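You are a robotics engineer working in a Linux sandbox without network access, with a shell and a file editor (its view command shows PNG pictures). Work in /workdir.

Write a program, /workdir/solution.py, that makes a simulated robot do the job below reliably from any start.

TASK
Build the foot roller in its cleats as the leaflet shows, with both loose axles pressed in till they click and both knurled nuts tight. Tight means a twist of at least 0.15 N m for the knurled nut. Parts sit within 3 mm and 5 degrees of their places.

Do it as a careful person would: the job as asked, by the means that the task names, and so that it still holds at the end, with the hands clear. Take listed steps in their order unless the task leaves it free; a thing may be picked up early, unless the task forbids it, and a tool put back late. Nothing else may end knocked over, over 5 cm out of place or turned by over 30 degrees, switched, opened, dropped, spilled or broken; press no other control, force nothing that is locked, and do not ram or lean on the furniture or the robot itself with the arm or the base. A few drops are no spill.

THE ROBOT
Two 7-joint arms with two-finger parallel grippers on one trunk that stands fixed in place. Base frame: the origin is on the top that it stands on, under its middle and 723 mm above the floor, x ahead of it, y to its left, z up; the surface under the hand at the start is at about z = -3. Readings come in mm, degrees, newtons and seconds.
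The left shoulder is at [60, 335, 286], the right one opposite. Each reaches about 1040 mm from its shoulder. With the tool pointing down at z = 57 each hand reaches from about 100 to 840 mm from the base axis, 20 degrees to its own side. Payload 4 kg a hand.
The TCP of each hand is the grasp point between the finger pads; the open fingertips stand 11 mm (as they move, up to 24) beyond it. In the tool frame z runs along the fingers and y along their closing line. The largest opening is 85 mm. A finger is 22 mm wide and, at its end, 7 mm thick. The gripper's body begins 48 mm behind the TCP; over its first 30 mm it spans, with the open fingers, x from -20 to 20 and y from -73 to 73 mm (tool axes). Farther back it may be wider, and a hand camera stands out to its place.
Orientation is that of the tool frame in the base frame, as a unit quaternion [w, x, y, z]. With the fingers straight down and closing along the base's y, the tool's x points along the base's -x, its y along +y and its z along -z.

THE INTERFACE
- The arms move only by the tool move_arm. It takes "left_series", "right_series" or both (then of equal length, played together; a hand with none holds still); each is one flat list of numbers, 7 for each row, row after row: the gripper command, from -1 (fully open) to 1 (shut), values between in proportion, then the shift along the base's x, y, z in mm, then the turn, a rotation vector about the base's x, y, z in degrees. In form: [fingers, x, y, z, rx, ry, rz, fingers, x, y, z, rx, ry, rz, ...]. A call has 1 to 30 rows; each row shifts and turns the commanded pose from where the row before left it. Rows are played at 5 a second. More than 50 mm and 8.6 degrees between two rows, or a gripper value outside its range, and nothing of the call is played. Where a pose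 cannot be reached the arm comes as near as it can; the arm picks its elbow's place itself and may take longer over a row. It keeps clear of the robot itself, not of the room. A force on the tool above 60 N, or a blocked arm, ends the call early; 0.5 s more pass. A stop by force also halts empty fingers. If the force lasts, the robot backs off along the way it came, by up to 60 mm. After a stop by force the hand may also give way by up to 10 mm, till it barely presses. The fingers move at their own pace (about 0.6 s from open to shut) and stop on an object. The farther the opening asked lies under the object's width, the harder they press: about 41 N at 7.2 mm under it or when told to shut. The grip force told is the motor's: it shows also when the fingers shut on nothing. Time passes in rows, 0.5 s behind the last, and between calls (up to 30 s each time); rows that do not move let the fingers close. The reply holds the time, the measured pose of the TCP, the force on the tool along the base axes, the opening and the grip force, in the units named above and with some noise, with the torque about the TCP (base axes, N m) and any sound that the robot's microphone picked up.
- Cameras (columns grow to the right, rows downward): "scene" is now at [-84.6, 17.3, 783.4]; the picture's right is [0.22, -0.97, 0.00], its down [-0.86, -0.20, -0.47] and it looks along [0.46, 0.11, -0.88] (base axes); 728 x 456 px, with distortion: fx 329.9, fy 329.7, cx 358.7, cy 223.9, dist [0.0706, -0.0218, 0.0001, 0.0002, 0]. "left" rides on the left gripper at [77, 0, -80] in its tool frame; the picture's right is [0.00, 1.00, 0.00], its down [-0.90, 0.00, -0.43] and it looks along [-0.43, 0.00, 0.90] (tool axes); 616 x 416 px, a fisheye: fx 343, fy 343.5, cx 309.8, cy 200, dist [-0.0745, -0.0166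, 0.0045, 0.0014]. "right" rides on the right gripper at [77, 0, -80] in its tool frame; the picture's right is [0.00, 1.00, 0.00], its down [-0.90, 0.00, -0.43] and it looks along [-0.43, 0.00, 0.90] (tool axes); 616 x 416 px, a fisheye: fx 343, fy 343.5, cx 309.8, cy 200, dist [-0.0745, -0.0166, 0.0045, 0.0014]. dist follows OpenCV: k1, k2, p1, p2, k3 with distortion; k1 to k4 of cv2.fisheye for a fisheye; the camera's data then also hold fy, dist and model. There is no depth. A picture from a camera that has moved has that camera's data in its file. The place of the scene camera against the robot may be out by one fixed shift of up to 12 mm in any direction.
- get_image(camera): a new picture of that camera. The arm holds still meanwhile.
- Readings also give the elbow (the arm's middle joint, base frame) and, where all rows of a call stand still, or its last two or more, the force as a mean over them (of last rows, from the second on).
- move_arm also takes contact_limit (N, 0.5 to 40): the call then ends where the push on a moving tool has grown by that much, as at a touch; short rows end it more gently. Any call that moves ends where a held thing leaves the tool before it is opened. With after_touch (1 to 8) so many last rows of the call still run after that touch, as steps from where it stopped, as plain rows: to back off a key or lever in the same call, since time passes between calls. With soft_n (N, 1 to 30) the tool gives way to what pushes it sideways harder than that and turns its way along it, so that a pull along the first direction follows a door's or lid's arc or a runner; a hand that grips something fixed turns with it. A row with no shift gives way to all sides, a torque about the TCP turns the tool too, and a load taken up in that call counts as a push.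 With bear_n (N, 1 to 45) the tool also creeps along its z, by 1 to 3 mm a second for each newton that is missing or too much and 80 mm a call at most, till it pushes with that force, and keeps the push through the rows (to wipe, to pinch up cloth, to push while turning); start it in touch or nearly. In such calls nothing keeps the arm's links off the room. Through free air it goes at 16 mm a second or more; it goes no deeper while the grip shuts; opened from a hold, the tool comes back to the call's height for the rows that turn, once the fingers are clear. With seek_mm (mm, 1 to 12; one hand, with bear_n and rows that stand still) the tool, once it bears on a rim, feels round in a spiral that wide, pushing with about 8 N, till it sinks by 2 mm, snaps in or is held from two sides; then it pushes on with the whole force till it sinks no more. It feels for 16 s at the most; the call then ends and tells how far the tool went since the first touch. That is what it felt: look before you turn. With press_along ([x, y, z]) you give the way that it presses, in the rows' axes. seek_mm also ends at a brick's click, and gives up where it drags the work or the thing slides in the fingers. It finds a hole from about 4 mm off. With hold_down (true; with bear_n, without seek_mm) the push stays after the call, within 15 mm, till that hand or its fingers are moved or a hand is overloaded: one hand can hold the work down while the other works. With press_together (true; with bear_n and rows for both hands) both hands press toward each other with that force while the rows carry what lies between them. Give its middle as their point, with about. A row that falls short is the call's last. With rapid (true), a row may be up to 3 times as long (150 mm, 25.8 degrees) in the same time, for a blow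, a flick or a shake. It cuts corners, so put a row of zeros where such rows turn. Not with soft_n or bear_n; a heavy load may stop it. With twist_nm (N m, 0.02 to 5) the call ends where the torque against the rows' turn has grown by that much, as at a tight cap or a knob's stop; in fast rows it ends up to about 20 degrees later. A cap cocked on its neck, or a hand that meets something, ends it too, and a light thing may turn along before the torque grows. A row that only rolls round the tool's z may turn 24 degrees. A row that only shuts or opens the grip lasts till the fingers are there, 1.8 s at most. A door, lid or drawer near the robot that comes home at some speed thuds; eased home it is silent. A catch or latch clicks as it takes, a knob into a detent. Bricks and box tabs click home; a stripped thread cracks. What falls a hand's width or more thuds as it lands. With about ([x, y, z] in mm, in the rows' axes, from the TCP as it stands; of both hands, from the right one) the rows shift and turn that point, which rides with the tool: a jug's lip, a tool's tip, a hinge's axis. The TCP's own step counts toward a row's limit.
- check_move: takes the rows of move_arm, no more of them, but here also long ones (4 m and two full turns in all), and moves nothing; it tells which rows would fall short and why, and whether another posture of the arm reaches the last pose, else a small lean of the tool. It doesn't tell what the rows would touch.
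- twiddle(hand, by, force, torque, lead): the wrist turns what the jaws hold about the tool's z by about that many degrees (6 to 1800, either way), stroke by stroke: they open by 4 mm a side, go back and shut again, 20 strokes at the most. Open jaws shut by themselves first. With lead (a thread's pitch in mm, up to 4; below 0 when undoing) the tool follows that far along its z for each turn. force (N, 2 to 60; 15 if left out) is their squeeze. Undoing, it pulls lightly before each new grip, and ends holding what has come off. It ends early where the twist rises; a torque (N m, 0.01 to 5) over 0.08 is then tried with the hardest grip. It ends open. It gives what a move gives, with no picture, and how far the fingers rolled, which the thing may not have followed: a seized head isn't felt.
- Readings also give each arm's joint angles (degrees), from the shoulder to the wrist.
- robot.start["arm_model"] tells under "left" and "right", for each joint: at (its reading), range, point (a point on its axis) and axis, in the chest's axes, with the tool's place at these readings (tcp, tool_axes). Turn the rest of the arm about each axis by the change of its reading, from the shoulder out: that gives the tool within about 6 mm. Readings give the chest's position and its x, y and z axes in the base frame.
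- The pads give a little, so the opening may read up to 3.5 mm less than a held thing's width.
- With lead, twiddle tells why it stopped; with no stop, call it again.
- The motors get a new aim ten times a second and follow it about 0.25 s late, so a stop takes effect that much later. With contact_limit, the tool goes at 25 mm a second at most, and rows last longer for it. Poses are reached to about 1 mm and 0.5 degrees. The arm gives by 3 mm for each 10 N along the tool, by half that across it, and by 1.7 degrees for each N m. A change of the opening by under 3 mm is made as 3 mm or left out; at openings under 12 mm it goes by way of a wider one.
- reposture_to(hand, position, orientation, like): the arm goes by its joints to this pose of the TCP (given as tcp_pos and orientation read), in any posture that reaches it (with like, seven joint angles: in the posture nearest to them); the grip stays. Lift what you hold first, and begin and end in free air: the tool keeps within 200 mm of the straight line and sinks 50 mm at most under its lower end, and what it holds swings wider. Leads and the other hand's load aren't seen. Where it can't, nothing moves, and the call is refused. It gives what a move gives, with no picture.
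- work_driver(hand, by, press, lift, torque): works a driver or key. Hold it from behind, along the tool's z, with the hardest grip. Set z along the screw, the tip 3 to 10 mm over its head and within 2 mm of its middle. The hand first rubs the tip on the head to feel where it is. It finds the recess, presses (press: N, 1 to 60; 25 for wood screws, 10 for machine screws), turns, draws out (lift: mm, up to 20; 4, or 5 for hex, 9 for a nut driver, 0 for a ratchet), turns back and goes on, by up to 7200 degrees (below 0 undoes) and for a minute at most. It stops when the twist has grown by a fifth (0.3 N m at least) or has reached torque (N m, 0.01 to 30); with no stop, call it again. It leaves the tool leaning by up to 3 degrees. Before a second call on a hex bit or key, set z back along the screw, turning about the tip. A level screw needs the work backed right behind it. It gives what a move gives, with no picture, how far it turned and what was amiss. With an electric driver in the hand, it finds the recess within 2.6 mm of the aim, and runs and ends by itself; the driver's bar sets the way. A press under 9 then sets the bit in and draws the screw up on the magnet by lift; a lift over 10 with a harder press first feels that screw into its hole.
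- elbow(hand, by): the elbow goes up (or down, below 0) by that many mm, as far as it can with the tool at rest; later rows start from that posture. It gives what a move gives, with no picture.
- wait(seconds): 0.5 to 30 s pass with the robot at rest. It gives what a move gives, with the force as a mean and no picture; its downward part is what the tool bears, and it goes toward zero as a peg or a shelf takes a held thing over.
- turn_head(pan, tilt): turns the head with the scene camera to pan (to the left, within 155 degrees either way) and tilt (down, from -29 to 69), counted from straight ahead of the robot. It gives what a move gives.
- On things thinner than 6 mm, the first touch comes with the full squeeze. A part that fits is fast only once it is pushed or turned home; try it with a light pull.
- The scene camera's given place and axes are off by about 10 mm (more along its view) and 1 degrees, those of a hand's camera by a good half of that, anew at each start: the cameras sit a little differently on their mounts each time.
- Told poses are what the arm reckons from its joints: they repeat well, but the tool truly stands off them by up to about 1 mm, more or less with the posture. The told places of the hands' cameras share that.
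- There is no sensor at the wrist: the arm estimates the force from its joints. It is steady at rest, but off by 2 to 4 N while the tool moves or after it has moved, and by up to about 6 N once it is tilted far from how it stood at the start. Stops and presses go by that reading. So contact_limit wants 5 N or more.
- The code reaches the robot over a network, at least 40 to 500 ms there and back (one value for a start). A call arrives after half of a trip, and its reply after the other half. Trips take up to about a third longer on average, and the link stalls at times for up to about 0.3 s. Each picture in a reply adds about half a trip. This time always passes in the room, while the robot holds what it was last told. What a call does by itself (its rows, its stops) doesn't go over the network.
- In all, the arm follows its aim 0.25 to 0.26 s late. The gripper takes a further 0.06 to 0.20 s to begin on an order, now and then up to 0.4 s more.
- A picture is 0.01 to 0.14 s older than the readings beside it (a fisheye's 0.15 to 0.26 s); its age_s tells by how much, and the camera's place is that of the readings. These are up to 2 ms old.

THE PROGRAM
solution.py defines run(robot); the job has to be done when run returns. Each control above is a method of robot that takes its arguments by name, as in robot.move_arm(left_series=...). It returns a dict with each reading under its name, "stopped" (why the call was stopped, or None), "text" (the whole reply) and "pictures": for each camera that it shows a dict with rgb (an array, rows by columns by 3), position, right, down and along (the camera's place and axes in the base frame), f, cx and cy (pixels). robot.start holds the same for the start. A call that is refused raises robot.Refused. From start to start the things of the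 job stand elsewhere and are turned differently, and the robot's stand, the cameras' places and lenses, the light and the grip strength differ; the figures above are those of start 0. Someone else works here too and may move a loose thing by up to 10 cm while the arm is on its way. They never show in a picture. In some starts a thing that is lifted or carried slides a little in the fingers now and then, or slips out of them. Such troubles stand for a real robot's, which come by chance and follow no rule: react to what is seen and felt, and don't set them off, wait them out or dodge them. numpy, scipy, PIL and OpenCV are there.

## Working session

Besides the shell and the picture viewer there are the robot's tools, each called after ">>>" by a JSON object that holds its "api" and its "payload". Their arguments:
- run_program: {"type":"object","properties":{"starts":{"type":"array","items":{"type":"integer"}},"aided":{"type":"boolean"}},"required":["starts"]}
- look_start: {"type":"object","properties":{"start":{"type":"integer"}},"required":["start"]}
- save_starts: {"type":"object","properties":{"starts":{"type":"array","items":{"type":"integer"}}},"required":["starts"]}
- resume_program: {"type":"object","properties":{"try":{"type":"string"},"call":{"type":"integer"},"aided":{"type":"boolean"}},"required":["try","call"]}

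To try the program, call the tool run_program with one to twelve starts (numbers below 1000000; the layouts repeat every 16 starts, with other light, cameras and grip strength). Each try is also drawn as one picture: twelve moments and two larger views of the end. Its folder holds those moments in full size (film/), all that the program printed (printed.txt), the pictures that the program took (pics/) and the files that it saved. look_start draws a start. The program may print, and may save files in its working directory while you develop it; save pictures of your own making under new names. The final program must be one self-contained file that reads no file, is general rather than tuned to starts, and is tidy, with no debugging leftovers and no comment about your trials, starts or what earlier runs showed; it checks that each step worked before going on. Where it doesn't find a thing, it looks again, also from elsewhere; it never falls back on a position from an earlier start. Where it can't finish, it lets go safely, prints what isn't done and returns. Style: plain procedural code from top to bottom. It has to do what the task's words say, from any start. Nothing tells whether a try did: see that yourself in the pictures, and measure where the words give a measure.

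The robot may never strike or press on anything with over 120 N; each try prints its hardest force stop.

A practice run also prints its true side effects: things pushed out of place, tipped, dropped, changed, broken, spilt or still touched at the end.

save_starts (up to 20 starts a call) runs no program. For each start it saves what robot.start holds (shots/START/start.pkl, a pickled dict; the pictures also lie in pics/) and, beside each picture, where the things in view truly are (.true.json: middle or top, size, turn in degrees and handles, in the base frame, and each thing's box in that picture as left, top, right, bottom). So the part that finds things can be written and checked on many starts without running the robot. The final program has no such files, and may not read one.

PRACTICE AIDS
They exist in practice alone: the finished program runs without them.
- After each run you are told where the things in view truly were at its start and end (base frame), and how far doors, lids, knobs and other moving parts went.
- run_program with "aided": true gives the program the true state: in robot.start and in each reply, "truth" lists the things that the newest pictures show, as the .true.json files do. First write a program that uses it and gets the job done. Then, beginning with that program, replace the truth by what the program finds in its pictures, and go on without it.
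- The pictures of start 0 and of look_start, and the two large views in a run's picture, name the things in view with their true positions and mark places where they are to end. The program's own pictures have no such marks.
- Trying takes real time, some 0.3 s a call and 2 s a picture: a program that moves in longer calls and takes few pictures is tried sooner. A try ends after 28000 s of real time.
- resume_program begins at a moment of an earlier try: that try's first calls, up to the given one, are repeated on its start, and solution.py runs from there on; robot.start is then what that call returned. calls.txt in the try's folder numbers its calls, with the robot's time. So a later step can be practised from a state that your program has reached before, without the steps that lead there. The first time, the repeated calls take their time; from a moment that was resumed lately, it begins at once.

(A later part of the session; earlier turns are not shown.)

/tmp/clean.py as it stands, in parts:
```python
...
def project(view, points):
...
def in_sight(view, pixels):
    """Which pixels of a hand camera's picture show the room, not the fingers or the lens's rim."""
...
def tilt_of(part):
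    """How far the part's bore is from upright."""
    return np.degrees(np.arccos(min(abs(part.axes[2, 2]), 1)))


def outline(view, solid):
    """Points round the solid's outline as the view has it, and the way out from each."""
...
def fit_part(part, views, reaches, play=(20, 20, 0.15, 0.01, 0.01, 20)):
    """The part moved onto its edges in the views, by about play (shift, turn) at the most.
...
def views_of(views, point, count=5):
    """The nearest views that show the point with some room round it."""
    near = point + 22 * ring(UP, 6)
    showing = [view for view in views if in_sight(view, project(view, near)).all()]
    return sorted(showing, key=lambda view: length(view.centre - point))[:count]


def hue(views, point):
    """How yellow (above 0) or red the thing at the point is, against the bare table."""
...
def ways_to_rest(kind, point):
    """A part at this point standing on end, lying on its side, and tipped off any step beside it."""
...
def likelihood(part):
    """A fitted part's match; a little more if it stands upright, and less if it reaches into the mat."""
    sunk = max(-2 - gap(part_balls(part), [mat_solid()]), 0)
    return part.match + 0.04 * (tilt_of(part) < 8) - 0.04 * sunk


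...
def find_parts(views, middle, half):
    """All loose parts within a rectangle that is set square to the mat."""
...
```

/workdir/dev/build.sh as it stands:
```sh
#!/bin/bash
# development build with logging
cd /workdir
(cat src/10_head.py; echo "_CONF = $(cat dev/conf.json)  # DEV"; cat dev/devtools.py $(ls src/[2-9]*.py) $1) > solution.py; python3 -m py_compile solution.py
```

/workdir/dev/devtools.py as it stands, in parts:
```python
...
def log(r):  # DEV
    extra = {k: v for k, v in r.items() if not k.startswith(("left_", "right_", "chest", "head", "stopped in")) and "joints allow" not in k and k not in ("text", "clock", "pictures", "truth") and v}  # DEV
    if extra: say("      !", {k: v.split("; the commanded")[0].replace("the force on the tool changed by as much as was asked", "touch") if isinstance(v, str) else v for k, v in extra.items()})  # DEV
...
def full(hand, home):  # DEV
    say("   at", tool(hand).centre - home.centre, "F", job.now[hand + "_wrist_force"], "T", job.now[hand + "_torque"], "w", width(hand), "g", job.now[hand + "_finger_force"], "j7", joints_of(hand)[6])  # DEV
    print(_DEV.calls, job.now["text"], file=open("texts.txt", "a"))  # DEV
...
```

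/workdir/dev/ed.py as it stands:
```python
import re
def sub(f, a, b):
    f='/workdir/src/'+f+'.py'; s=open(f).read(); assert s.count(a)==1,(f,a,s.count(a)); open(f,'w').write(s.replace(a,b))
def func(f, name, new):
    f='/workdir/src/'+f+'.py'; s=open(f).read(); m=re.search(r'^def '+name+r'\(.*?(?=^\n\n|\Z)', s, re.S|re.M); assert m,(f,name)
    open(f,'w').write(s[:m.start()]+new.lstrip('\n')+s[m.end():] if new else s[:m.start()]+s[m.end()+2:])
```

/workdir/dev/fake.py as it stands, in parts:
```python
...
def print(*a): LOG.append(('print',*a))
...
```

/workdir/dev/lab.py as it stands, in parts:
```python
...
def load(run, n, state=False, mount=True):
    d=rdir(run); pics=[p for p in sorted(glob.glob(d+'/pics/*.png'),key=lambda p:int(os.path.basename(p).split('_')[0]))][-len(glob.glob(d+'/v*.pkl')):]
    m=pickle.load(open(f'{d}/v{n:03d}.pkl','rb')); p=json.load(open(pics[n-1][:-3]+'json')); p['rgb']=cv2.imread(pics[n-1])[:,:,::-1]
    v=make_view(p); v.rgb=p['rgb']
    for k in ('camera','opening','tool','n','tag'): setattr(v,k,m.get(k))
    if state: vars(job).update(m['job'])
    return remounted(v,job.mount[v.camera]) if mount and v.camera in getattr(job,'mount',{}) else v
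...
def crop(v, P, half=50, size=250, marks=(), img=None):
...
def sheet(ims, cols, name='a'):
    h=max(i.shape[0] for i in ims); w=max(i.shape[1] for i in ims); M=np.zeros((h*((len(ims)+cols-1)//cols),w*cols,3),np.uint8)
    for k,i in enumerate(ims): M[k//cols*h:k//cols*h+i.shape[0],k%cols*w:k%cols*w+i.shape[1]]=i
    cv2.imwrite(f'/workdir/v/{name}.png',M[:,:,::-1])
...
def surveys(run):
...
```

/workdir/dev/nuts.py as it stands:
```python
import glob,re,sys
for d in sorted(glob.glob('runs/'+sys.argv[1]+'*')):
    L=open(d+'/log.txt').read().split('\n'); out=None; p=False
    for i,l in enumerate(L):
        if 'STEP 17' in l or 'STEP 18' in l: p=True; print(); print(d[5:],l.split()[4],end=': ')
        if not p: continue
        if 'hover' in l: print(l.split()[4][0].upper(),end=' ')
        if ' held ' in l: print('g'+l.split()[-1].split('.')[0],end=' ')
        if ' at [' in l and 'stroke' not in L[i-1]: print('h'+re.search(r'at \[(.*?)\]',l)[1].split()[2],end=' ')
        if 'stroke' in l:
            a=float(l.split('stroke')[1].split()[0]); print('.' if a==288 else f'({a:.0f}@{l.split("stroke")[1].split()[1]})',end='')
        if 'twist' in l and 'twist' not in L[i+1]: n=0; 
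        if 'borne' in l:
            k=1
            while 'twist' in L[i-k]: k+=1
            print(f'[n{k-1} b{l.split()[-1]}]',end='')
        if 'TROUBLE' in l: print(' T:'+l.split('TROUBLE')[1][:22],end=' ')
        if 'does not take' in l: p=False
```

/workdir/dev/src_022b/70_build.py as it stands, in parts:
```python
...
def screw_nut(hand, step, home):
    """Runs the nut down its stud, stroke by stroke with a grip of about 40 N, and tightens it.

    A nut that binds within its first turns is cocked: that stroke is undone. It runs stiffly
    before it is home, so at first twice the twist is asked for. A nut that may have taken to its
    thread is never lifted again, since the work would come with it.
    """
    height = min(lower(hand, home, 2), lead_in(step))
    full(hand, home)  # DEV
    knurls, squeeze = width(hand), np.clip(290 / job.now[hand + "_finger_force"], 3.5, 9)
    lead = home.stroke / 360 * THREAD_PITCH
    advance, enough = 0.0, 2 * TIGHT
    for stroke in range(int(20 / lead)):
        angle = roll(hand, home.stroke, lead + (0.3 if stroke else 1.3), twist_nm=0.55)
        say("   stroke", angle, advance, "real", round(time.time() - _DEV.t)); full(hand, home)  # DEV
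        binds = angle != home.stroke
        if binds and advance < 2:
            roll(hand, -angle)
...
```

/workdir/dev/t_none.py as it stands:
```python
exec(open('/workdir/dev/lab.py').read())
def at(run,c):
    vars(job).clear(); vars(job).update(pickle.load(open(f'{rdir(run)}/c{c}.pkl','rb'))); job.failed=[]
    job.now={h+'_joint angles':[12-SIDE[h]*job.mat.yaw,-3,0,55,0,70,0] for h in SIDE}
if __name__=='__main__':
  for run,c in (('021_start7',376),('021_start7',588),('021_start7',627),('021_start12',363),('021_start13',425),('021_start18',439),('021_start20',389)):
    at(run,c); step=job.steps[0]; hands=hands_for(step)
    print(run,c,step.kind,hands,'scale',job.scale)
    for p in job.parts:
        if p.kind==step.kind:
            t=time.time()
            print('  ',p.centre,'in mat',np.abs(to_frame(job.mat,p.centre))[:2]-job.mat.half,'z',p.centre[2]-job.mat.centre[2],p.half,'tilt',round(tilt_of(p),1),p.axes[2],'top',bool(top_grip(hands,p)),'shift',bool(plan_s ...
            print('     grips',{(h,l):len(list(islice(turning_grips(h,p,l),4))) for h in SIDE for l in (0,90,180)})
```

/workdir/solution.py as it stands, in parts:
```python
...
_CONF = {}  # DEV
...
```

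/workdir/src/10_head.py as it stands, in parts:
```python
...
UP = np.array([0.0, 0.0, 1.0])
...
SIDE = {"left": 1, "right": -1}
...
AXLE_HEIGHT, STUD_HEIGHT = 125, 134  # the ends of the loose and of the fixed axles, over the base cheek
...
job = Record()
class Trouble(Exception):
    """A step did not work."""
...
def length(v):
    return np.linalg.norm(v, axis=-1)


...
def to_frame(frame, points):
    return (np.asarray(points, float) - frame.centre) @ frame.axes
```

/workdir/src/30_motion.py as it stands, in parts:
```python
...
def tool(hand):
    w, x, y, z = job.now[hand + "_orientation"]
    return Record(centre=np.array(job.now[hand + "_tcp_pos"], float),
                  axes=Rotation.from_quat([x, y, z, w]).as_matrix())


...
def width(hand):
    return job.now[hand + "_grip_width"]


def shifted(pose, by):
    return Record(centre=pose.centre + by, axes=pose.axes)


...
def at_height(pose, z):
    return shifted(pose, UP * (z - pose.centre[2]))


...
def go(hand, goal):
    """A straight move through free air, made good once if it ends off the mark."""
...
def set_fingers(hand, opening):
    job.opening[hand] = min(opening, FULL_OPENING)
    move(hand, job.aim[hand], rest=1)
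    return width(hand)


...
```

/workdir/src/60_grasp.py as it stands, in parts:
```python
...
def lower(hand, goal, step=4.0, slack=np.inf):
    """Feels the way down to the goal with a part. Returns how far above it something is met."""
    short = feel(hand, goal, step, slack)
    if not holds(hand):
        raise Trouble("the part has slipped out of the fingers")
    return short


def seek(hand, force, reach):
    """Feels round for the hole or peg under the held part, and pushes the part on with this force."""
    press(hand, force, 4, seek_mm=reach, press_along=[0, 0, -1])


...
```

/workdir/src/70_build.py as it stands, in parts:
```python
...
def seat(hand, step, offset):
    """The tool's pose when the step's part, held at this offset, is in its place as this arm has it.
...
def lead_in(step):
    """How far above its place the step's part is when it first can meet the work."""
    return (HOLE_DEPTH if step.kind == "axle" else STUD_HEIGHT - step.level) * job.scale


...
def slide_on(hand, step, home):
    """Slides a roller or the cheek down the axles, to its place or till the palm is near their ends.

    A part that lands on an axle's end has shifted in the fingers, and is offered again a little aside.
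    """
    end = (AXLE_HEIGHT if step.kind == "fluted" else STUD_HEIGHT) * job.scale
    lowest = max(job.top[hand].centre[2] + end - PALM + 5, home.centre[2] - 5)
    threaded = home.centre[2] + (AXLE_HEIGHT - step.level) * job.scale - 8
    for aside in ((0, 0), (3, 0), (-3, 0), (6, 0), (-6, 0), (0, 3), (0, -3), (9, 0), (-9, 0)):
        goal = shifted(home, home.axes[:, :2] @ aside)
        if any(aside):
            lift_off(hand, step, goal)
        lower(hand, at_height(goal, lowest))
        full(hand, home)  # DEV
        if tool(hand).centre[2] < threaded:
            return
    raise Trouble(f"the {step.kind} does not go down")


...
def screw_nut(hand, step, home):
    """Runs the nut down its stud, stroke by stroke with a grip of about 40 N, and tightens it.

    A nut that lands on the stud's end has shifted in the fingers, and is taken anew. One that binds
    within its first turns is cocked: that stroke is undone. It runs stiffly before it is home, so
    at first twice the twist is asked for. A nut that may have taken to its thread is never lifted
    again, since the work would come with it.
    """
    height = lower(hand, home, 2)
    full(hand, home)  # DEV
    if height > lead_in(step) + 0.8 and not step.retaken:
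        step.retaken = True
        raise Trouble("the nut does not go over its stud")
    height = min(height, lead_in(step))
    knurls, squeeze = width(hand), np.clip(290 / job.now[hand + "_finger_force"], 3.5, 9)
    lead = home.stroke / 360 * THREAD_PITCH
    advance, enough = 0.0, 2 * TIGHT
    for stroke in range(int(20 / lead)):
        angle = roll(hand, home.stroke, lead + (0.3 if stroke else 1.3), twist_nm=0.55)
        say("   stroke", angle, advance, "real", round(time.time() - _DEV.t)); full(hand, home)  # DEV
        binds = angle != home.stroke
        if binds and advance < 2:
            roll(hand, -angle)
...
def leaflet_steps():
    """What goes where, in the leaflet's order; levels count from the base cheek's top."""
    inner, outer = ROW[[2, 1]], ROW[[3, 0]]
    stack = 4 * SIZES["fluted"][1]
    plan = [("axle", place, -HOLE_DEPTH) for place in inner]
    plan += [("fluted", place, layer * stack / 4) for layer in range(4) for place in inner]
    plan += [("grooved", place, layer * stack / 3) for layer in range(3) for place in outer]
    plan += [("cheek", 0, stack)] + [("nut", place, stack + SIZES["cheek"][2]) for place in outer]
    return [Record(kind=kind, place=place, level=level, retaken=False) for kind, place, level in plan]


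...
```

```bash
cd /workdir && ls runs/024_start62/film; cat > /tmp/x.py <<'E'
exec(open('/workdir/dev/t_none.py').read().split("if __name__")[0])
run='024_start62'; at(run,537)
top=job.fixed[-1]; ims=[]
for n in range(96,127):
    v=load(run,n)
    px=project(v,top.centre)
    if in_sight(v,px) and to_frame(v,top.centre)[2]>0:
        ims.append(crop(v,top.centre-40*UP,150,320,[(outline(v,top)[0],(0,255,0)),(outline(v,job.base)[0],(0,255,255))]))
sheet(ims[:12],4)
E
python3 /tmp/x.py
```

```text
00_0s.png
01_54s.png
02_105s.png
03_170s.png
04_272s.png
05_423s.png
06_652s.png
07_803s.png
08_995s.png
09_1252s.png
10_1542s.png
11_1838s.png
```

View /workdir/v/a.png

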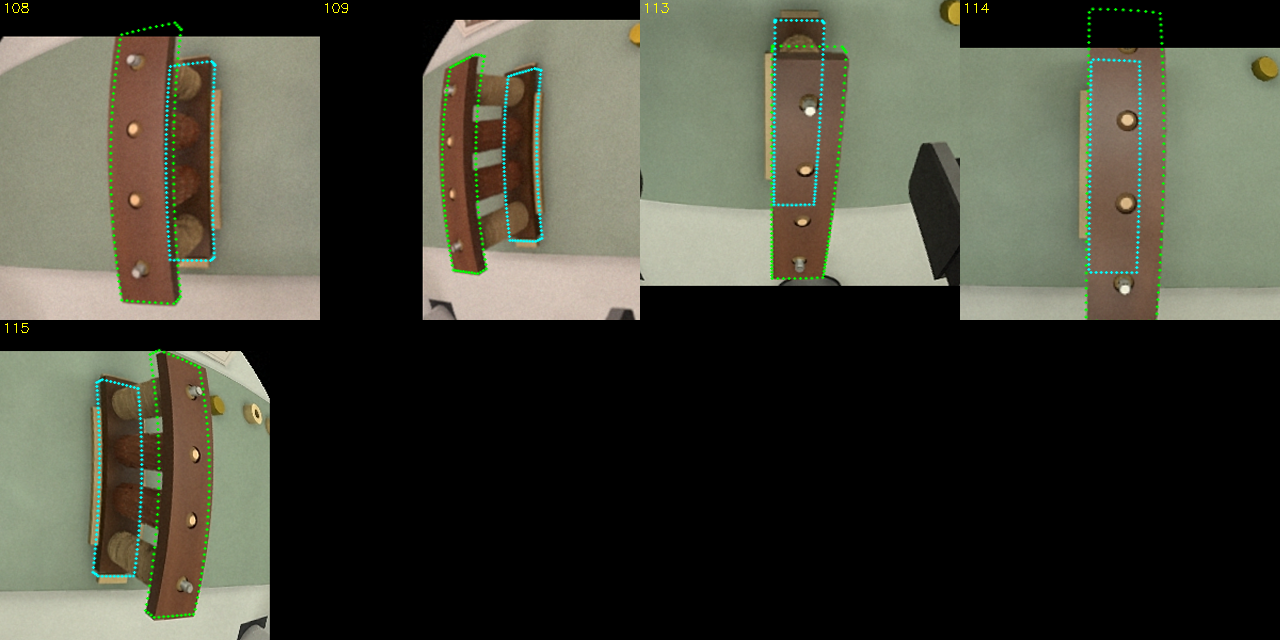

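```bash
cd /workdir && python3 - <<'E'
import cv2,numpy as np
A=[cv2.imread('runs/024_start62/film/'+f) for f in ('08_995s.png','09_1252s.png','11_1838s.png')]
print(A[0].shape)
o=[]
for a in A:
    c=cv2.resize(a[140:290,290:380],None,fx=5,fy=5,interpolation=cv2.INTER_CUBIC)
    for y in range(0,750,50): cv2.line(c,(0,y),(450,y),(0,255,255),1)
    o.append(c)
cv2.imwrite('v/a.png',np.hstack(o))
E
```

```text
(400, 640, 3)
```

View /workdir/v/a.png

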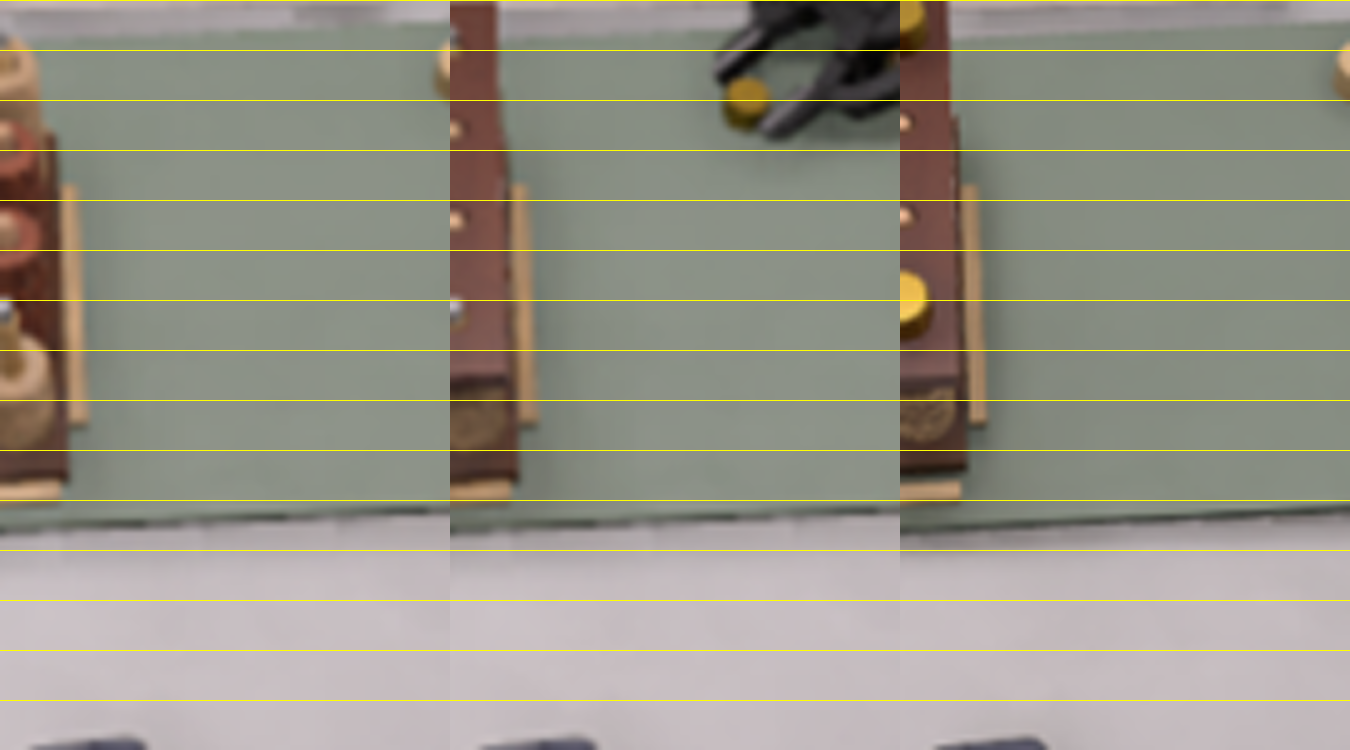

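```bash
cd /workdir && cat dev/x_ref.py; ls runs/022_start30/c3[67]*.pkl runs/024_start62/c60*.pkl runs/021_start11/c79*.pkl; python3 - <<'E'
import re,glob
for d in sorted(glob.glob('/workdir/runs/02[0-4]_start*')):
    try: t=open(d+'/log.txt').read()
    except: continue
    o=[]
    for blk in t.split('STEP')[1:]:
        n,kind=blk.split()[:2]
        A=[[round(float(x),1) for x in a.split()] for a in re.findall(r'   at \[([^\]]*)\]',blk)]
        if kind=='axle' and len(A)>2 or kind in('fluted','grooved','cheek') and len(A)>1: o.append((n,kind,A))
    if o: print(d[-11:],o)
E
python3 dev/nuts.py 024 | cut -c1-200; grep -h "refused\|off the mark\|blind\|poor" runs/024*/log.txt | cut -c1-170 | head -30
```

```text
def attempt(like):
    like=np.array(like,float); pose=arm_pose('left',like); x,y,z,w=Rotation.from_matrix(pose.axes).as_quat().tolist()
    try:
        r=note(job.robot.reposture_to(hand='left',position=pose.centre.tolist(),orientation=[w,x,y,z],like=like.tolist())); print('ok',like.round(),r['left_joint angles'],r['left_wrist_force'],r['stopped']); return True
    except job.robot.Refused as e: print('refused',like.round(),str(e)[:300]); return False
start=joints_of('left'); goal=np.array([-7.6,25.32,0.52,133.55,-66.02,-32.89,10.83])
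done=0
for _ in range(12):
    for share in (1,0.5,0.25,0.125):
        s=done+(1-done)*share
        if attempt(start+s*(goal-start)): done=s; break
    else: break
    if done==1: break
job.steps.clear(); withdraw=lambda: None
runs/021_start11/c799.pkl
runs/022_start30/c365.pkl
runs/022_start30/c368.pkl
runs/022_start30/c379.pkl
runs/024_start62/c606.pkl
runs/024_start62/c609.pkl
020_start12 [('4', 'fluted', [[0.1, -0.3, 91.1], [-2.5, 0.5, 13.0], [-2.3, 0.6, 18.6]]), ('6', 'fluted', [[0.1, -0.0, 8.5], [-1.1, 7.0, 10.4], [-0.6, 7.1, 10.6], [-0.1, -5.5, 10.5], [1.6, -5.7, 11.9], [-1.9, 6.3, 10.4], [0.2, -0.3, 75.2], [-4.0, -6.0, 75.2], [-1.3, -6.9, 67.5], [-4.2, -12.6, 67.0], [-2.9, -12.7, 28.1], [-6.7, -17.5, 27.5], [0.6, 0.2, 17.0], [-3.2, -4.6, 16.6], [0.3, -6.3, 9.1], [4.3, -10.5, 8.4], [5.3, -10.7, -4.6]])]
/020_start5 [('16', 'cheek', [[0.5, 0.8, 5.8], [-1.2, -0.5, 4.1], [-1.2, -0.9, 4.0], [-2.7, -1.2, 4.5], [-1.7, -0.9, 3.6], [-1.8, -0.1, 3.3]])]
024_start69 [('0', 'axle', [[-0.0, -0.1, 11.1], [0.3, 0.9, 11.0], [0.6, 0.1, 11.4], [-3.3, 3.2, 0.5]])]

024_start29 17: L g47 h7.6 .......(82@7.0)[n0 b0.4](40@7.29)[n0 b0.58]
024_start29 18: L g48 L g47 h7.41 ........(34@8.0)[n0 b0.57]
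024_start60 17: L g54 h7.39 .......(7@7.0)[n0 b0.6]
024_start60 18: R g55 h7.03 ......(274@6.0)[n0 b0.54]
024_start61 17: L g90 h7.24 .......(52@7.0)[n0 b0.68]
024_start61 18: L g90 L g89 h7.23 .......(37@7.0)[n0 b0.67]
024_start62 17: R g42 R g42 R g42 h11.51  T: the nut does not go o L g42 h19.48 .........(138@9.0)[n0 b0.67]
024_start62 18: L g42 L g42 L g43 h10.31 ........(213@8.0)[n0 b0.51]
024_start63 17: L g44 h6.27 .......[n0 b0.51]
024_start63 18: L g45 h6.18 .......[n0 b0.38](47@7.0)[n0 b0.67]
024_start64 17: L g76 h7.46 .......(189@7.0)[n0 b1.08]
024_start64 18: R g75 R g75 R g75 h7.53 .......(190@7.0)[n0 b0.6]
024_start65 17: R g96 h7.1 ......(251@6.0)[n0 b0.96]
024_start65 18: L g96 L g96 L g97 h7.36 ......(257@6.0)[n0 b0.92]
024_start66 17: R g40 h8.9 ........(177@8.0)[n0 b1.1]
024_start66 18: R g41 h8.9 ........(135@8.0)[n0 b0.73]
024_start67 17: L g76 h6.33 ........[n0 b0.36].[n0 b0.54]
024_start67 18: R g76 h6.41 ........[n0 b0.71]
024_start68 17: L g95 h8.49 ..........[n0 b0.81]
024_start68 18: L g95 h8.23 .........[n0 b0.93]
024_start69 17: L g74 h6.81 .......(88@7.0)[n0 b0.81]
024_start69 18: L g74 h6.55 .......(78@7.0)[n0 b1.09]
024_start70 17: L g32 h7.3 .........[n0 b0.62]
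024_start70 18: L g32 h6.92 .......(240@7.0)[n0 b0.31].[n0 b0.45]
[175 c99 v25]    off the mark [-1.7  -1.2  -8.92] [-0.12  0.11 -0.  ]
[206 c115 v26]    off the mark [ -2.3   -1.8  -10.92] [-0.24  0.22  0.11]
[182 c97 v25]    off the mark [-0.7  -2.   -3.61] [-0.23 -0.11  0.  ]
[212 c112 v26]    off the mark [-0.2  -1.1  -2.31] [-0.23 -0.11  0.  ]
[589 c297 v50]    off the mark [-0.35 -0.04  1.69] [-0.   -0.   -0.03]
[196 c101 v25]    off the mark [ -0.3   -1.   -10.14] [-0.34 -0.24 -0.  ]
[228 c117 v26]    off the mark [-0.8  -1.8  -8.64] [-0.34 -0.12  0.11]
[140 c83 v24]    poor grooved [188.12 -90.62  17.45] match 0.46 grow -0.46 tilt 90.0
[180 c98 v25]    off the mark [-1.8  -0.5   0.24] [-0.1   0.46  0.12]
[211 c113 v26]    off the mark [-0.9  -0.9   1.24] [-0.33  0.47  0.11]
[370 c205 v43]    poor grooved [192.03 -91.03  24.44] match 0.44 grow 0.77 tilt 56.0
[408 c221 v45]    off the mark [-0.68  1.32 -1.22] [ 0.2  -0.07 -0.03]
[732 c383 v69]    off the mark [-0.1  -0.28  1.84] [-0.12 -0.23  0.11]
[1024 c500 v93]    refused right [  1.9  14.3   3.6 133.4 -61.4 -39.7   8.2] [ 16.37 -20.     0.   128.     0.     0.    17.42]
[226 c103 v25]    off the mark [-2.2  -1.2  -8.08] [-0.13  1.05  0.11]
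[264 c119 v26]    off the mark [-2.8  -1.9  -6.78] [-0.23  0.02 -0.  ]
[300 c135 v27]    off the mark [-0.02 -0.09  1.72] [-0.02 -0.23 -0.08]
[195 c89 v24]    poor grooved [ 353.47 -312.93   12.49] match 0.41 grow -0.45 tilt 90.0
[240 c104 v25]    off the mark [-0.6  -1.6  -6.93] [-0.58 -0.08  0.  ]
[276 c119 v26]    off the mark [-0.5  -1.2  -5.73] [-0.35 -0.09 -0.  ]
[157 c85 v24]    poor grooved [135.85 -19.84  10.23] match 0.4 grow -0.37 tilt 0.0
[200 c100 v25]    off the mark [-0.5  -2.1   0.13] [ 0.1  -0.12  0.  ]
[238 c116 v26]    off the mark [-0.5  -1.8  -1.17] [ 0.03  0.34 -0.  ]
[184 c98 v25]    off the mark [-2.5  -1.4  -2.68] [-0.5   1.97 -0.12]
[214 c113 v26]    off the mark [-2.3  -0.7  -0.88] [-0.11  0.12 -0.  ]
[242 c127 v27]    off the mark [0.1  0.22 1.62] [-0.   -0.11  0.13]
[267 c139 v28]    off the mark [-0.05 -0.33  1.62] [-0.   -0.11  0.13]
[301 c156 v29]    off the mark [-0.55  0.22  1.62] [ 0.    0.11 -0.05]
[183 c101 v25]    off the mark [-0.5  -1.7  -2.01] [-0.12 -0.11 -0.  ]
[217 c116 v26]    off the mark [-0.7  -2.   -3.51] [-0.12 -0.11 -0.11]
```

```bash
cd /workdir && grep -h "TROUBLE" runs/01[89]*/log.txt runs/02[0-4]*/log.txt | sed 's/.*TROUBLE//; s/left\|right//g; s/row [0-9]*//' | cut -c1-70 | sort | uniq -c | sort -rn; python3 - <<'E'
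exec(open('dev/ed.py').read())
sub('70_build','''    threaded = home.centre[2] + (AXLE_HEIGHT - step.level) * job.scale - 8
''','''    threaded = home.centre[2] + end - step.level * job.scale - 6
''')
sub('70_build','''    height = lower(hand, home, 2)
    full(hand, home)  # DEV
    if height > lead_in(step) + 0.8 and not step.retaken:
        step.retaken = True
        raise Trouble("the nut does not go over its stud")
    height = min(height, lead_in(step))
''','''    height = min(lower(hand, home, 2), lead_in(step))
    full(hand, home)  # DEV
''')
sub('70_build',', retaken=False','')
sub('70_build','''    A nut that lands on the stud's end has shifted in the fingers, and is taken anew. One that binds
    within its first turns is cocked: that stroke is undone. It runs stiffly before it is home, so
    at first twice the twist is asked for. A nut that may have taken to its thread is never lifted
    again, since the work would come with it.
''','''    A nut that binds within its first turns is cocked: that stroke is undone. It runs stiffly
    before it is home, so at first twice the twist is asked for. A nut that has met its stud is
    never lifted again, since the work might come with it.
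''')
E
cat > dev/x_seek.py <<'E'
hand=[h for h in SIDE if job.held[h] is not None][0]; step=job.steps[0]; home=seat(hand,step,job.held[hand].centre)
def show(tag):
    r=job.robot.get_image(camera=hand); T=r.get('truth') or []; T=T['things'] if isinstance(T,dict) else T
    N=[t for t in T if 'nut' in t['name']]; C=[t for t in T if 'cheek' in t['name']]
    n=min(N,key=lambda t:length(tool(hand).centre-t['centre'])) if N else None
    print(tag,(tool(hand).centre-home.centre).round(1),'F',job.now[hand+'_wrist_force'],'w',width(hand),'nut',n and (to_frame(tool(hand),n['centre']).round(1),n['centre'],n.get('tilt')),'cheek',[(c['centre'],c.get('tilt')) for c in C],job.now.get('heard'),job.now['stopped'] and job.now['stopped'][:60])
show('over')
off=_CONF.get('off')
if off: go(hand,shifted(job.aim[hand],home.axes[:,:2]@off))
lower(hand,at_height(job.aim[hand],home.centre[2]),2); show('touch')
_n=note
def note(r):
    if 'seek' in r['text'] or 'touch' in r['text']: print([l for l in r['text'].split('\n') if 'touch' in l or 'seek' in l])
    return _n(r)
seek(hand,8,5); show('seek')
set_fingers(hand,width(hand)+11); job.held[hand]=None; show('open')
job.steps.clear(); withdraw=lambda: None
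E
echo '{"state":"022_start30/c379.pkl","exec":"x_seek.py"}' > dev/conf.json; dev/build.sh
```

```text
     37  the  arm was stopped (stopped ( hand): the held thing  the tool; the 
     14  no nut is to be had
     14  no cheek is to be had
      9  the fluted is not where it was
      9  the  hand has no clear way there
      8  the fingers did not get the fluted
      7  the grooved is not where it was
      6  the  hand was stopped (stopped in  ( hand): the held thing  the tool;
      6  no grooved is to be had
      5  the  hand was stopped (stopped in  ( hand): the force on the tool pas
      4  the nut is not where it was
      4  the fingers did not get the nut
      4  no fluted is to be had
      3  the nut does not take to its thread
      2  the part has slipped out of the fingers
      2  the nut has fallen off its stud
      2  the fluted does not go down
      2  the fingers did not get the grooved
      2  the  arm was stopped (stopped ( hand): the force on the tool passed i
      1  the nut does not go over its stud
      1  the cheek is not where it was
      1  the cheek does not go down
```

>>> {"api": "resume_program", "payload": {"try": "022_start30", "call": 379, "aided": true}}

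```text
start 30: the program ran to its end; ended at 858 s after 9 calls; force stops 0; side effects: none; picture: runs/025_start30/film.png
truly, at the start (base frame, mm): fluted roller middle [498.0, 266.0, 27.0], turned -122.0 degrees; fluted roller middle [368.0, 327.0, 27.0], turned -80.0 degrees; fluted roller middle [246.0, 415.0, 19.0], turned 140.0 degrees; fluted roller middle [507.0, 373.0, 27.0], turned 58.0 degrees; fluted roller middle [364.0, 206.0, 27.0], turned 116.0 degrees; fluted roller middle [386.0, 386.0, 27.0], turned 50.0 degrees; fluted roller middle [449.0, 338.0, 27.0], turned -94.0 degrees; fluted roller middle [442.0, 188.0, 27.0], turned 15.0 degrees; grooved roller middle [224.0, -246.0, 31.0], turned -13.0 degrees; grooved roller middle [200.0, -93.0, 31.0], turned 85.0 degrees; grooved roller middle [204.0, -374.0, 31.0], turned -156.0 degrees; grooved roller middle [369.0, -421.0, 31.0], turned 90.0 degrees; grooved roller middle [386.0, -165.0, 31.0], turned -97.0 degrees; grooved roller middle [424.0, -498.0, 17.0], turned 5.0 degrees; drilled cheek middle [340.0, 116.0, 21.0], turned -4.0 degrees; wooden axle middle [456.0, -264.0, 82.0], turned -94.0 degrees
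truly, at the end (base frame, mm): fluted roller middle [360.0, 10.0, 69.0], turned -116.0 degrees; fluted roller middle [309.0, 13.0, 69.0], turned -78.0 degrees; fluted roller middle [308.0, 13.0, 123.0], turned -69.0 degrees; fluted roller middle [360.0, 10.0, 123.0], turned 58.0 degrees; fluted roller middle [360.0, 10.0, 43.0], turned 108.0 degrees; fluted roller middle [308.0, 13.0, 96.0], turned 49.0 degrees; fluted roller middle [360.0, 10.0, 96.0], turned -94.0 degrees; fluted roller middle [309.0, 14.0, 43.0], turned 15.0 degrees; grooved roller middle [412.0, 7.0, 83.0], turned -6.0 degrees; grooved roller middle [411.0, 7.0, 47.0], turned 83.0 degrees; grooved roller middle [412.0, 7.0, 119.0], turned 140.0 degrees; grooved roller middle [257.0, 17.0, 83.0], turned 93.0 degrees; grooved roller middle [257.0, 17.0, 47.0], turned -102.0 degrees; grooved roller middle [257.0, 16.0, 119.0], turned 176.0 degrees; drilled cheek middle [334.0, 12.0, 144.0], turned -3.0 degrees; wooden axle middle [360.0, 10.0, 86.0], turned -93.0 degrees
over [-0.2 -0.1 25.9] F [-0.2, -1.5, 0.1] w 26.7 nut None cheek [([334.0, 12.0, 144.0], 0)] None None
touch [ 0.2  0.3 11.9] F [0.8, 0.9, -0.6] w 26.7 nut None cheek [([334.0, 12.0, 144.0], 0)] None stopped in row 11 (right hand): the force on the tool change
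['the right tool went since the first touch: [-2.8, 4.8, -0.8]']
seek [-3.1  4.9 11. ] F [2.8, 0.2, 0.9] w 26.7 nut None cheek [([334.0, 11.0, 144.0], 0)] None None
open [-3.2  5.   9.8] F [1.6, -1.1, -1.4] w 38.0 nut None cheek [([334.0, 12.0, 144.0], 0)] None None
```

```bash
cd /workdir && ls runs/025_start30/pics runs/025_start30/film; python3 - <<'E'
import cv2,glob,numpy as np
F=sorted(glob.glob('runs/025_start30/pics/*.png'),key=lambda p:int(p.split('/')[-1].split('_')[0]))[-4:]
o=[cv2.resize(cv2.imread(f)[190:380,210:410],None,fx=3.2,fy=3.2,interpolation=cv2.INTER_CUBIC) for f in F]
cv2.imwrite('v/a.png',np.vstack([np.hstack(o[:2]),np.hstack(o[2:])]))
E
```

```text
runs/025_start30/film:
00_0s.png
01_39s.png
02_62s.png
03_99s.png
04_145s.png
05_184s.png
06_262s.png
07_330s.png
08_478s.png
09_688s.png
10_767s.png
11_858s.png

runs/025_start30/pics:
433_right.json
433_right.png
435_right.json
435_right.png
439_right.json
439_right.png
441_right.json
441_right.png
```

View /workdir/v/a.png

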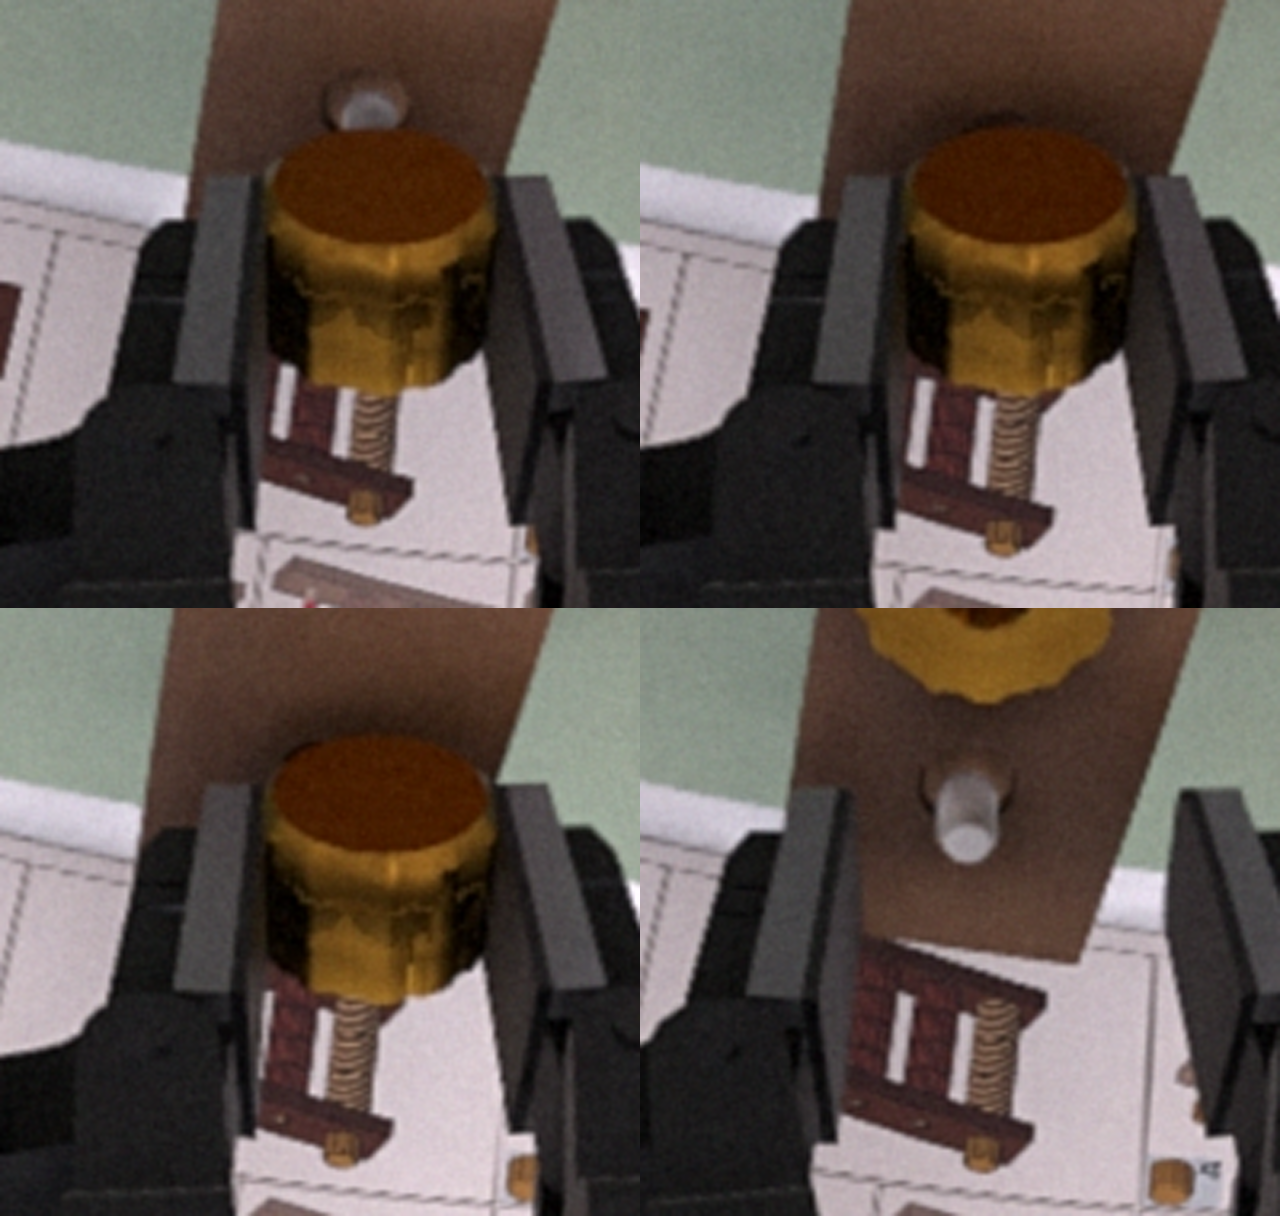

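```bash
cd /workdir && echo '{}' > dev/conf.json; grep "nut" runs/022_start30/log.txt | head -5 | cut -c1-220; python3 - <<'E'
import re,glob,collections
D=collections.defaultdict(list)
for d in sorted(glob.glob('/workdir/runs/02[124]_start*')):
    L=open(d+'/log.txt').read().split('\n'); sh=False
    for l in L:
        if '   shift ' in l: sh=True
        if ' hover ' in l:
            k=l.split()[5]; m=float(re.search(r'match ([\d.]+)',l)[1]); D[k,sh].append((m,d[-11:].replace('_start','.').strip('/'),l.split()[2][:-1])); sh=False
        if 'blind' in l: sh=False
for k in sorted(D):
    v=sorted(D[k]); print(k,len(v),[x for x in v if x[0]<0.8 and (not k[1] or x[0]<0.6)][:22],'median',v[len(v)//2][0])
E
grep -h "seen nut\|near nut" runs/02[24]*/log.txt | awk '{print}' | grep "near" | cut -c1-200
```

```text
[132 c82 v24]    seen nut [441.26 404.09  12.46] match 0.69 grow -0.39 hue 0.31 tilt 90.0 [0.01 1.   0.  ] [ 0.07  0.45 -0.12  0.37 -0.66 -0.9 ]
[132 c82 v24]    seen nut [ 520.65 -304.07   10.75] match 0.54 grow -1.19 hue 0.28 tilt 0.0 [-0.  0.  1.] [-0.99 -0.93 -0.89 -0.75 -0.37]
[807 c368 v52] STEP 17 nut 78.0 124 real 1361
[816 c373 v53]    hover right nut [ 517.78 -303.08   10.76] moved [-2.87  0.99  0.  ] match 0.59 grow 0.55 grip -3.49 0.0 [ 0.    0.   20.77] 6.64
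[851 c386 v53] TROUBLE the nut has fallen off its stud
('axle', False) 73 [(0.49, '024.69', 'v25'), (0.52, '024.70', 'v25'), (0.53, '021.11', 'v40'), (0.53, '021.18', 'v26'), (0.53, '021.6', 'v25'), (0.53, '022.18', 'v25'), (0.53, '022.18', 'v26'), (0.54, '021.12', 'v25'), (0.54, '021.17', 'v26'), (0.54, '021.18', 'v25'), (0.54, '022.12', 'v25'), (0.54, '022.12', 'v26'), (0.54, '022.30', 'v25'), (0.54, '022.34', 'v26'), (0.55, '021.10', 'v25'), (0.55, '021.12', 'v26'), (0.55, '021.17', 'v25'), (0.55, '021.5', 'v25'), (0.55, '021.5', 'v26'), (0.55, '022.25', 'v25'), (0.55, '022.25', 'v26'), (0.55, '022.28', 'v25')] median 0.56
('axle', True) 1 [] median 1.0
('cheek', False) 37 [(0.0, '021.20', 'v45')] median 0.99
('cheek', True) 10 [] median 0.99
('fluted', False) 306 [(0.0, '021.12', 'v28'), (0.0, '022.26', 'v31'), (0.0, '024.62', 'v31'), (0.0, '024.68', 'v31'), (0.0, '024.69', 'v45'), (0.52, '024.69', 'v58'), (0.55, '022.18', 'v28'), (0.55, '022.29', 'v46'), (0.55, '024.65', 'v44'), (0.57, '021.18', 'v29'), (0.57, '024.29', 'v28'), (0.58, '021.11', 'v57'), (0.58, '021.11', 'v62'), (0.58, '021.8', 'v35'), (0.58, '022.34', 'v28'), (0.58, '024.29', 'v50'), (0.58, '024.63', 'v28'), (0.58, '024.66', 'v31'), (0.59, '022.23', 'v32'), (0.6, '021.10', 'v47'), (0.6, '021.18', 'v30'), (0.6, '022.26', 'v59')] median 0.7
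('fluted', True) 58 [(0.49, '022.29', 'v47'), (0.53, '024.29', 'v47'), (0.54, '022.23', 'v38'), (0.55, '021.10', 'v46'), (0.55, '021.7', 'v34'), (0.56, '021.13', 'v35'), (0.56, '021.18', 'v47'), (0.57, '024.61', 'v47'), (0.59, '024.63', 'v51'), (0.59, '024.69', 'v60')] median 0.68
('grooved', False) 219 [(0.0, '021.10', 'v54'), (0.0, '022.12', 'v37'), (0.0, '022.23', 'v40'), (0.0, '024.61', 'v56'), (0.72, '021.13', 'v42'), (0.75, '024.60', 'v49'), (0.76, '024.68', 'v56'), (0.76, '024.69', 'v63'), (0.77, '024.60', 'v48'), (0.77, '024.69', 'v65'), (0.78, '021.20', 'v40'), (0.78, '021.7', 'v53'), (0.78, '022.33', 'v70'), (0.78, '024.63', 'v58'), (0.79, '022.23', 'v56'), (0.79, '022.25', 'v40')] median 0.89
('grooved', True) 58 [(0.0, '024.64', 'v69')] median 0.83
('nut', False) 79 [(0.0, '022.26', 'v118'), (0.59, '022.30', 'v53'), (0.7, '021.10', 'v86'), (0.74, '021.17', 'v47'), (0.74, '021.18', 'v84'), (0.78, '022.18', 'v85')] median 0.96
('nut', True) 28 [(0.32, '021.10', 'v102'), (0.53, '022.34', 'v114')] median 0.96
[1269 c639 v98]    near nut [571.69 418.05   9.28] [0.15 0.99 0.  ] 0.66 -> nut [571.11 417.58   9.38] [0.18 0.98 0.  ] 0.47 [95, 96, 97, 98] []
[1399 c721 v116]    near nut [540.86 350.42  23.14] [ 0.23  0.97 -0.  ] 0.68 -> nut [540.6  350.    23.13] [ 0.21  0.98 -0.  ] 0.49 [113, 114, 115, 116] []
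[1602 c846 v147]    near nut [308.97 161.76  23.07] [-0.93  0.38 -0.  ] 0.56 -> nut [308.5  161.99  23.01] [ 0.9  -0.43 -0.  ] 0.5 [144, 145, 146, 147] [0.5]
[1162 c536 v70]    near nut [441.3  404.1   12.51] [-0.02  1.    0.  ] 0.65 -> nut [441.54 403.22  12.58] [0. 1. 0.] 0.47 [67, 68, 69, 70] []
[894 c453 v55]    near nut [ 479.34 -268.96    8.75] [-1.    0.05 -0.  ] 0.57 -> nut [ 478.54 -268.74    8.85] [ 0.99 -0.12  0.  ] 0.66 [52, 53, 54, 55] [0.55]
[1091 c553 v84]    near nut [226.16 478.5   11.3 ] [-0.11  0.99  0.  ] 0.63 -> nut [225.57 478.14  11.37] [-0.08  1.    0.  ] 0.54 [81, 82, 83, 84] []
[1370 c714 v113]    near nut [411.58 245.48  18.53] [-0.96  0.28 -0.  ] 0.49 -> nut [411.09 245.12  18.46] [-0.95  0.32  0.  ] 0.54 [110, 111, 112, 113] [0.01]
[1019 c526 v62]    near nut [161.96 626.52  15.4 ] [-0.05  0.72  0.69] 0.73 -> nut [160.4  626.35  14.91] [-0.    0.59  0.81] 0.8 [59, 60, 61, 62] [-0.79 -0.97 -0.48 -0.7 ]
[1116 c526 v75]    near nut [162.75 626.38  16.06] [-0.02  0.72  0.69] 0.69 -> nut [161.65 626.23  15.64] [0.02 0.59 0.81] 0.8 [72, 73, 74, 75] [-0.78 -0.97 -0.48 -0.7 ]
[1130 c551 v99]    near nut [ 517.19 -304.3    12.58] [-1.    0.06 -0.  ] 0.59 -> nut [ 515.9  -304.35   12.67] [ 1.   -0.02 -0.  ] 0.65 [96, 97, 98, 99] [0.53]
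[1196 c568 v103]    near nut [442.12 403.3   12.59] [0.03 1.   0.  ] 0.65 -> nut [441.29 402.81  12.67] [-0. -1. -0.] 0.58 [100, 101, 102, 103] [0.44]
[1608 c758 v123]    near nut [442.06 403.13  12.57] [0.02 1.   0.  ] 0.64 -> nut [441.31 402.92  12.67] [0.04 1.   0.  ] 0.51 [120, 121, 122, 123] []
[1418 c590 v93]    near nut [ 483.05 -268.93    7.71] [-1.    0.02 -0.  ] 0.65 -> nut [ 481.78 -268.06    7.87] [ 1.   -0.09 -0.  ] 0.44 [90, 91, 92, 93] [0.53]
[1006 c506 v71]    near nut [225.92 481.13  11.36] [-0.22  0.98  0.  ] 0.68 -> nut [225.25 480.63  11.47] [-0.19  0.98  0.  ] 0.6 [68, 69, 70, 71] []
```

```bash
cd /workdir && cat > dev/t_margin.py <<'E'
exec(open('/workdir/dev/lab.py').read())
def say(*a): pass
OUT=[]
def round_part_at(views, point):
    views = views_of(views, point)
    if len(views) < 2: return None
    kinds = {"fluted"} if hue(views, point) < job.red_limit else {"grooved", "nut"}
    kinds &= {step.kind for step in job.steps}
    tried = [fit_part(part, views, (8, 5, 3, 2)) for kind in kinds for part in ways_to_rest(kind, point)]
    best=max(tried, key=likelihood, default=None)
    if best is not None:
        rest=[t for t in tried if t.kind!=best.kind or abs(t.axes[:,2]@best.axes[:,2])<0.95]
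        r=max(rest,key=likelihood); best.margin=likelihood(best)-likelihood(r); best.rival=(r.kind,round(tilt_of(r)))
    return best
R=[os.path.basename(d) for d in sorted(glob.glob('/workdir/runs/02[24]_*'))][int(sys.argv[1])::2]
for run in R:
    tag,views,T=next(surveys(run)); job.sockets=[]
    for p in find_parts(views(),job.mat.centre,job.mat.half+200):
        if hasattr(p,'margin'): OUT.append((run,p.kind,p.centre.round().tolist(),round(tilt_of(p)),round(p.match,2),round(p.margin,2),p.rival))
    pickle.dump(OUT,open(f'/tmp/margin{sys.argv[1]}.pkl','wb'))
E
(timeout 570 python3 dev/t_margin.py 0 & timeout 570 python3 dev/t_margin.py 1; wait); python3 - <<'E'
import pickle,numpy as np
O=pickle.load(open('/tmp/margin0.pkl','rb'))+pickle.load(open('/tmp/margin1.pkl','rb'))
print(len({o[0] for o in O}))
for k in ('fluted','grooved','nut'):
    U=sorted((o for o in O if o[1]==k and o[3]<8),key=lambda o:o[5])
    print(k,len(U),np.percentile([o[5] for o in U],[1,5,10,25,50]),np.percentile([o[4] for o in U],[1,5,10,25,50]))
    for o in U[:7]: print('   ',o[0],o[2],float(o[4]),float(o[5]),o[6])
E
```

```text
24
fluted 166 [0.053  0.1025 0.125  0.18   0.28  ] [0.4295 0.4625 0.485  0.51   0.54  ]
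    022_start31 [604.0, 410.0, 4.0] 0.44 0.04 ('fluted', 90)
    022_start32 [510.0, 509.0, 23.0] 0.49 0.04 ('fluted', 90)
    024_start69 [476.0, 479.0, 23.0] 0.49 0.06 ('fluted', 90)
    024_start60 [240.0, 522.0, 11.0] 0.46 0.07 ('fluted', 90)
    024_start29 [414.0, 644.0, 12.0] 0.52 0.08 ('fluted', 46)
    024_start29 [470.0, 588.0, 26.0] 0.52 0.09 ('fluted', 90)
    024_start69 [322.0, 554.0, 10.0] 0.54 0.09 ('fluted', 36)
grooved 118 [0.1468 0.19   0.22   0.26   0.31  ] [0.54   0.5685 0.59   0.6125 0.65  ]
    024_start68 [220.0, -295.0, 21.0] 0.54 0.11 ('grooved', 90)
    024_start69 [188.0, 15.0, 15.0] 0.54 0.14 ('grooved', 90)
    022_start31 [214.0, -98.0, 22.0] 0.52 0.18 ('grooved', 90)
    022_start31 [253.0, -271.0, 22.0] 0.62 0.19 ('grooved', 90)
    022_start31 [203.0, -237.0, 22.0] 0.56 0.19 ('grooved', 90)
    024_start63 [202.0, -238.0, 21.0] 0.6 0.19 ('grooved', 90)
    024_start68 [429.0, -356.0, 7.0] 0.63 0.19 ('grooved', 26)
nut 37 [0.0608 0.096  0.134  0.22   0.29  ] [0.5272 0.564  0.622  0.68   0.73  ]
    022_start23 [450.0, -342.0, 7.0] 0.57 0.05 ('nut', 90)
    022_start30 [521.0, -304.0, 11.0] 0.54 0.08 ('nut', 90)
    024_start60 [480.0, -265.0, 22.0] 0.63 0.1 ('nut', 90)
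    022_start29 [527.0, -85.0, 10.0] 0.65 0.11 ('nut', 90)
    022_start31 [437.0, 510.0, 15.0] 0.52 0.15 ('nut', 90)
    024_start63 [406.0, -270.0, 14.0] 0.68 0.15 ('nut', 90)
    024_start70 [545.0, 369.0, 22.0] 0.7 0.17 ('nut', 90)
```

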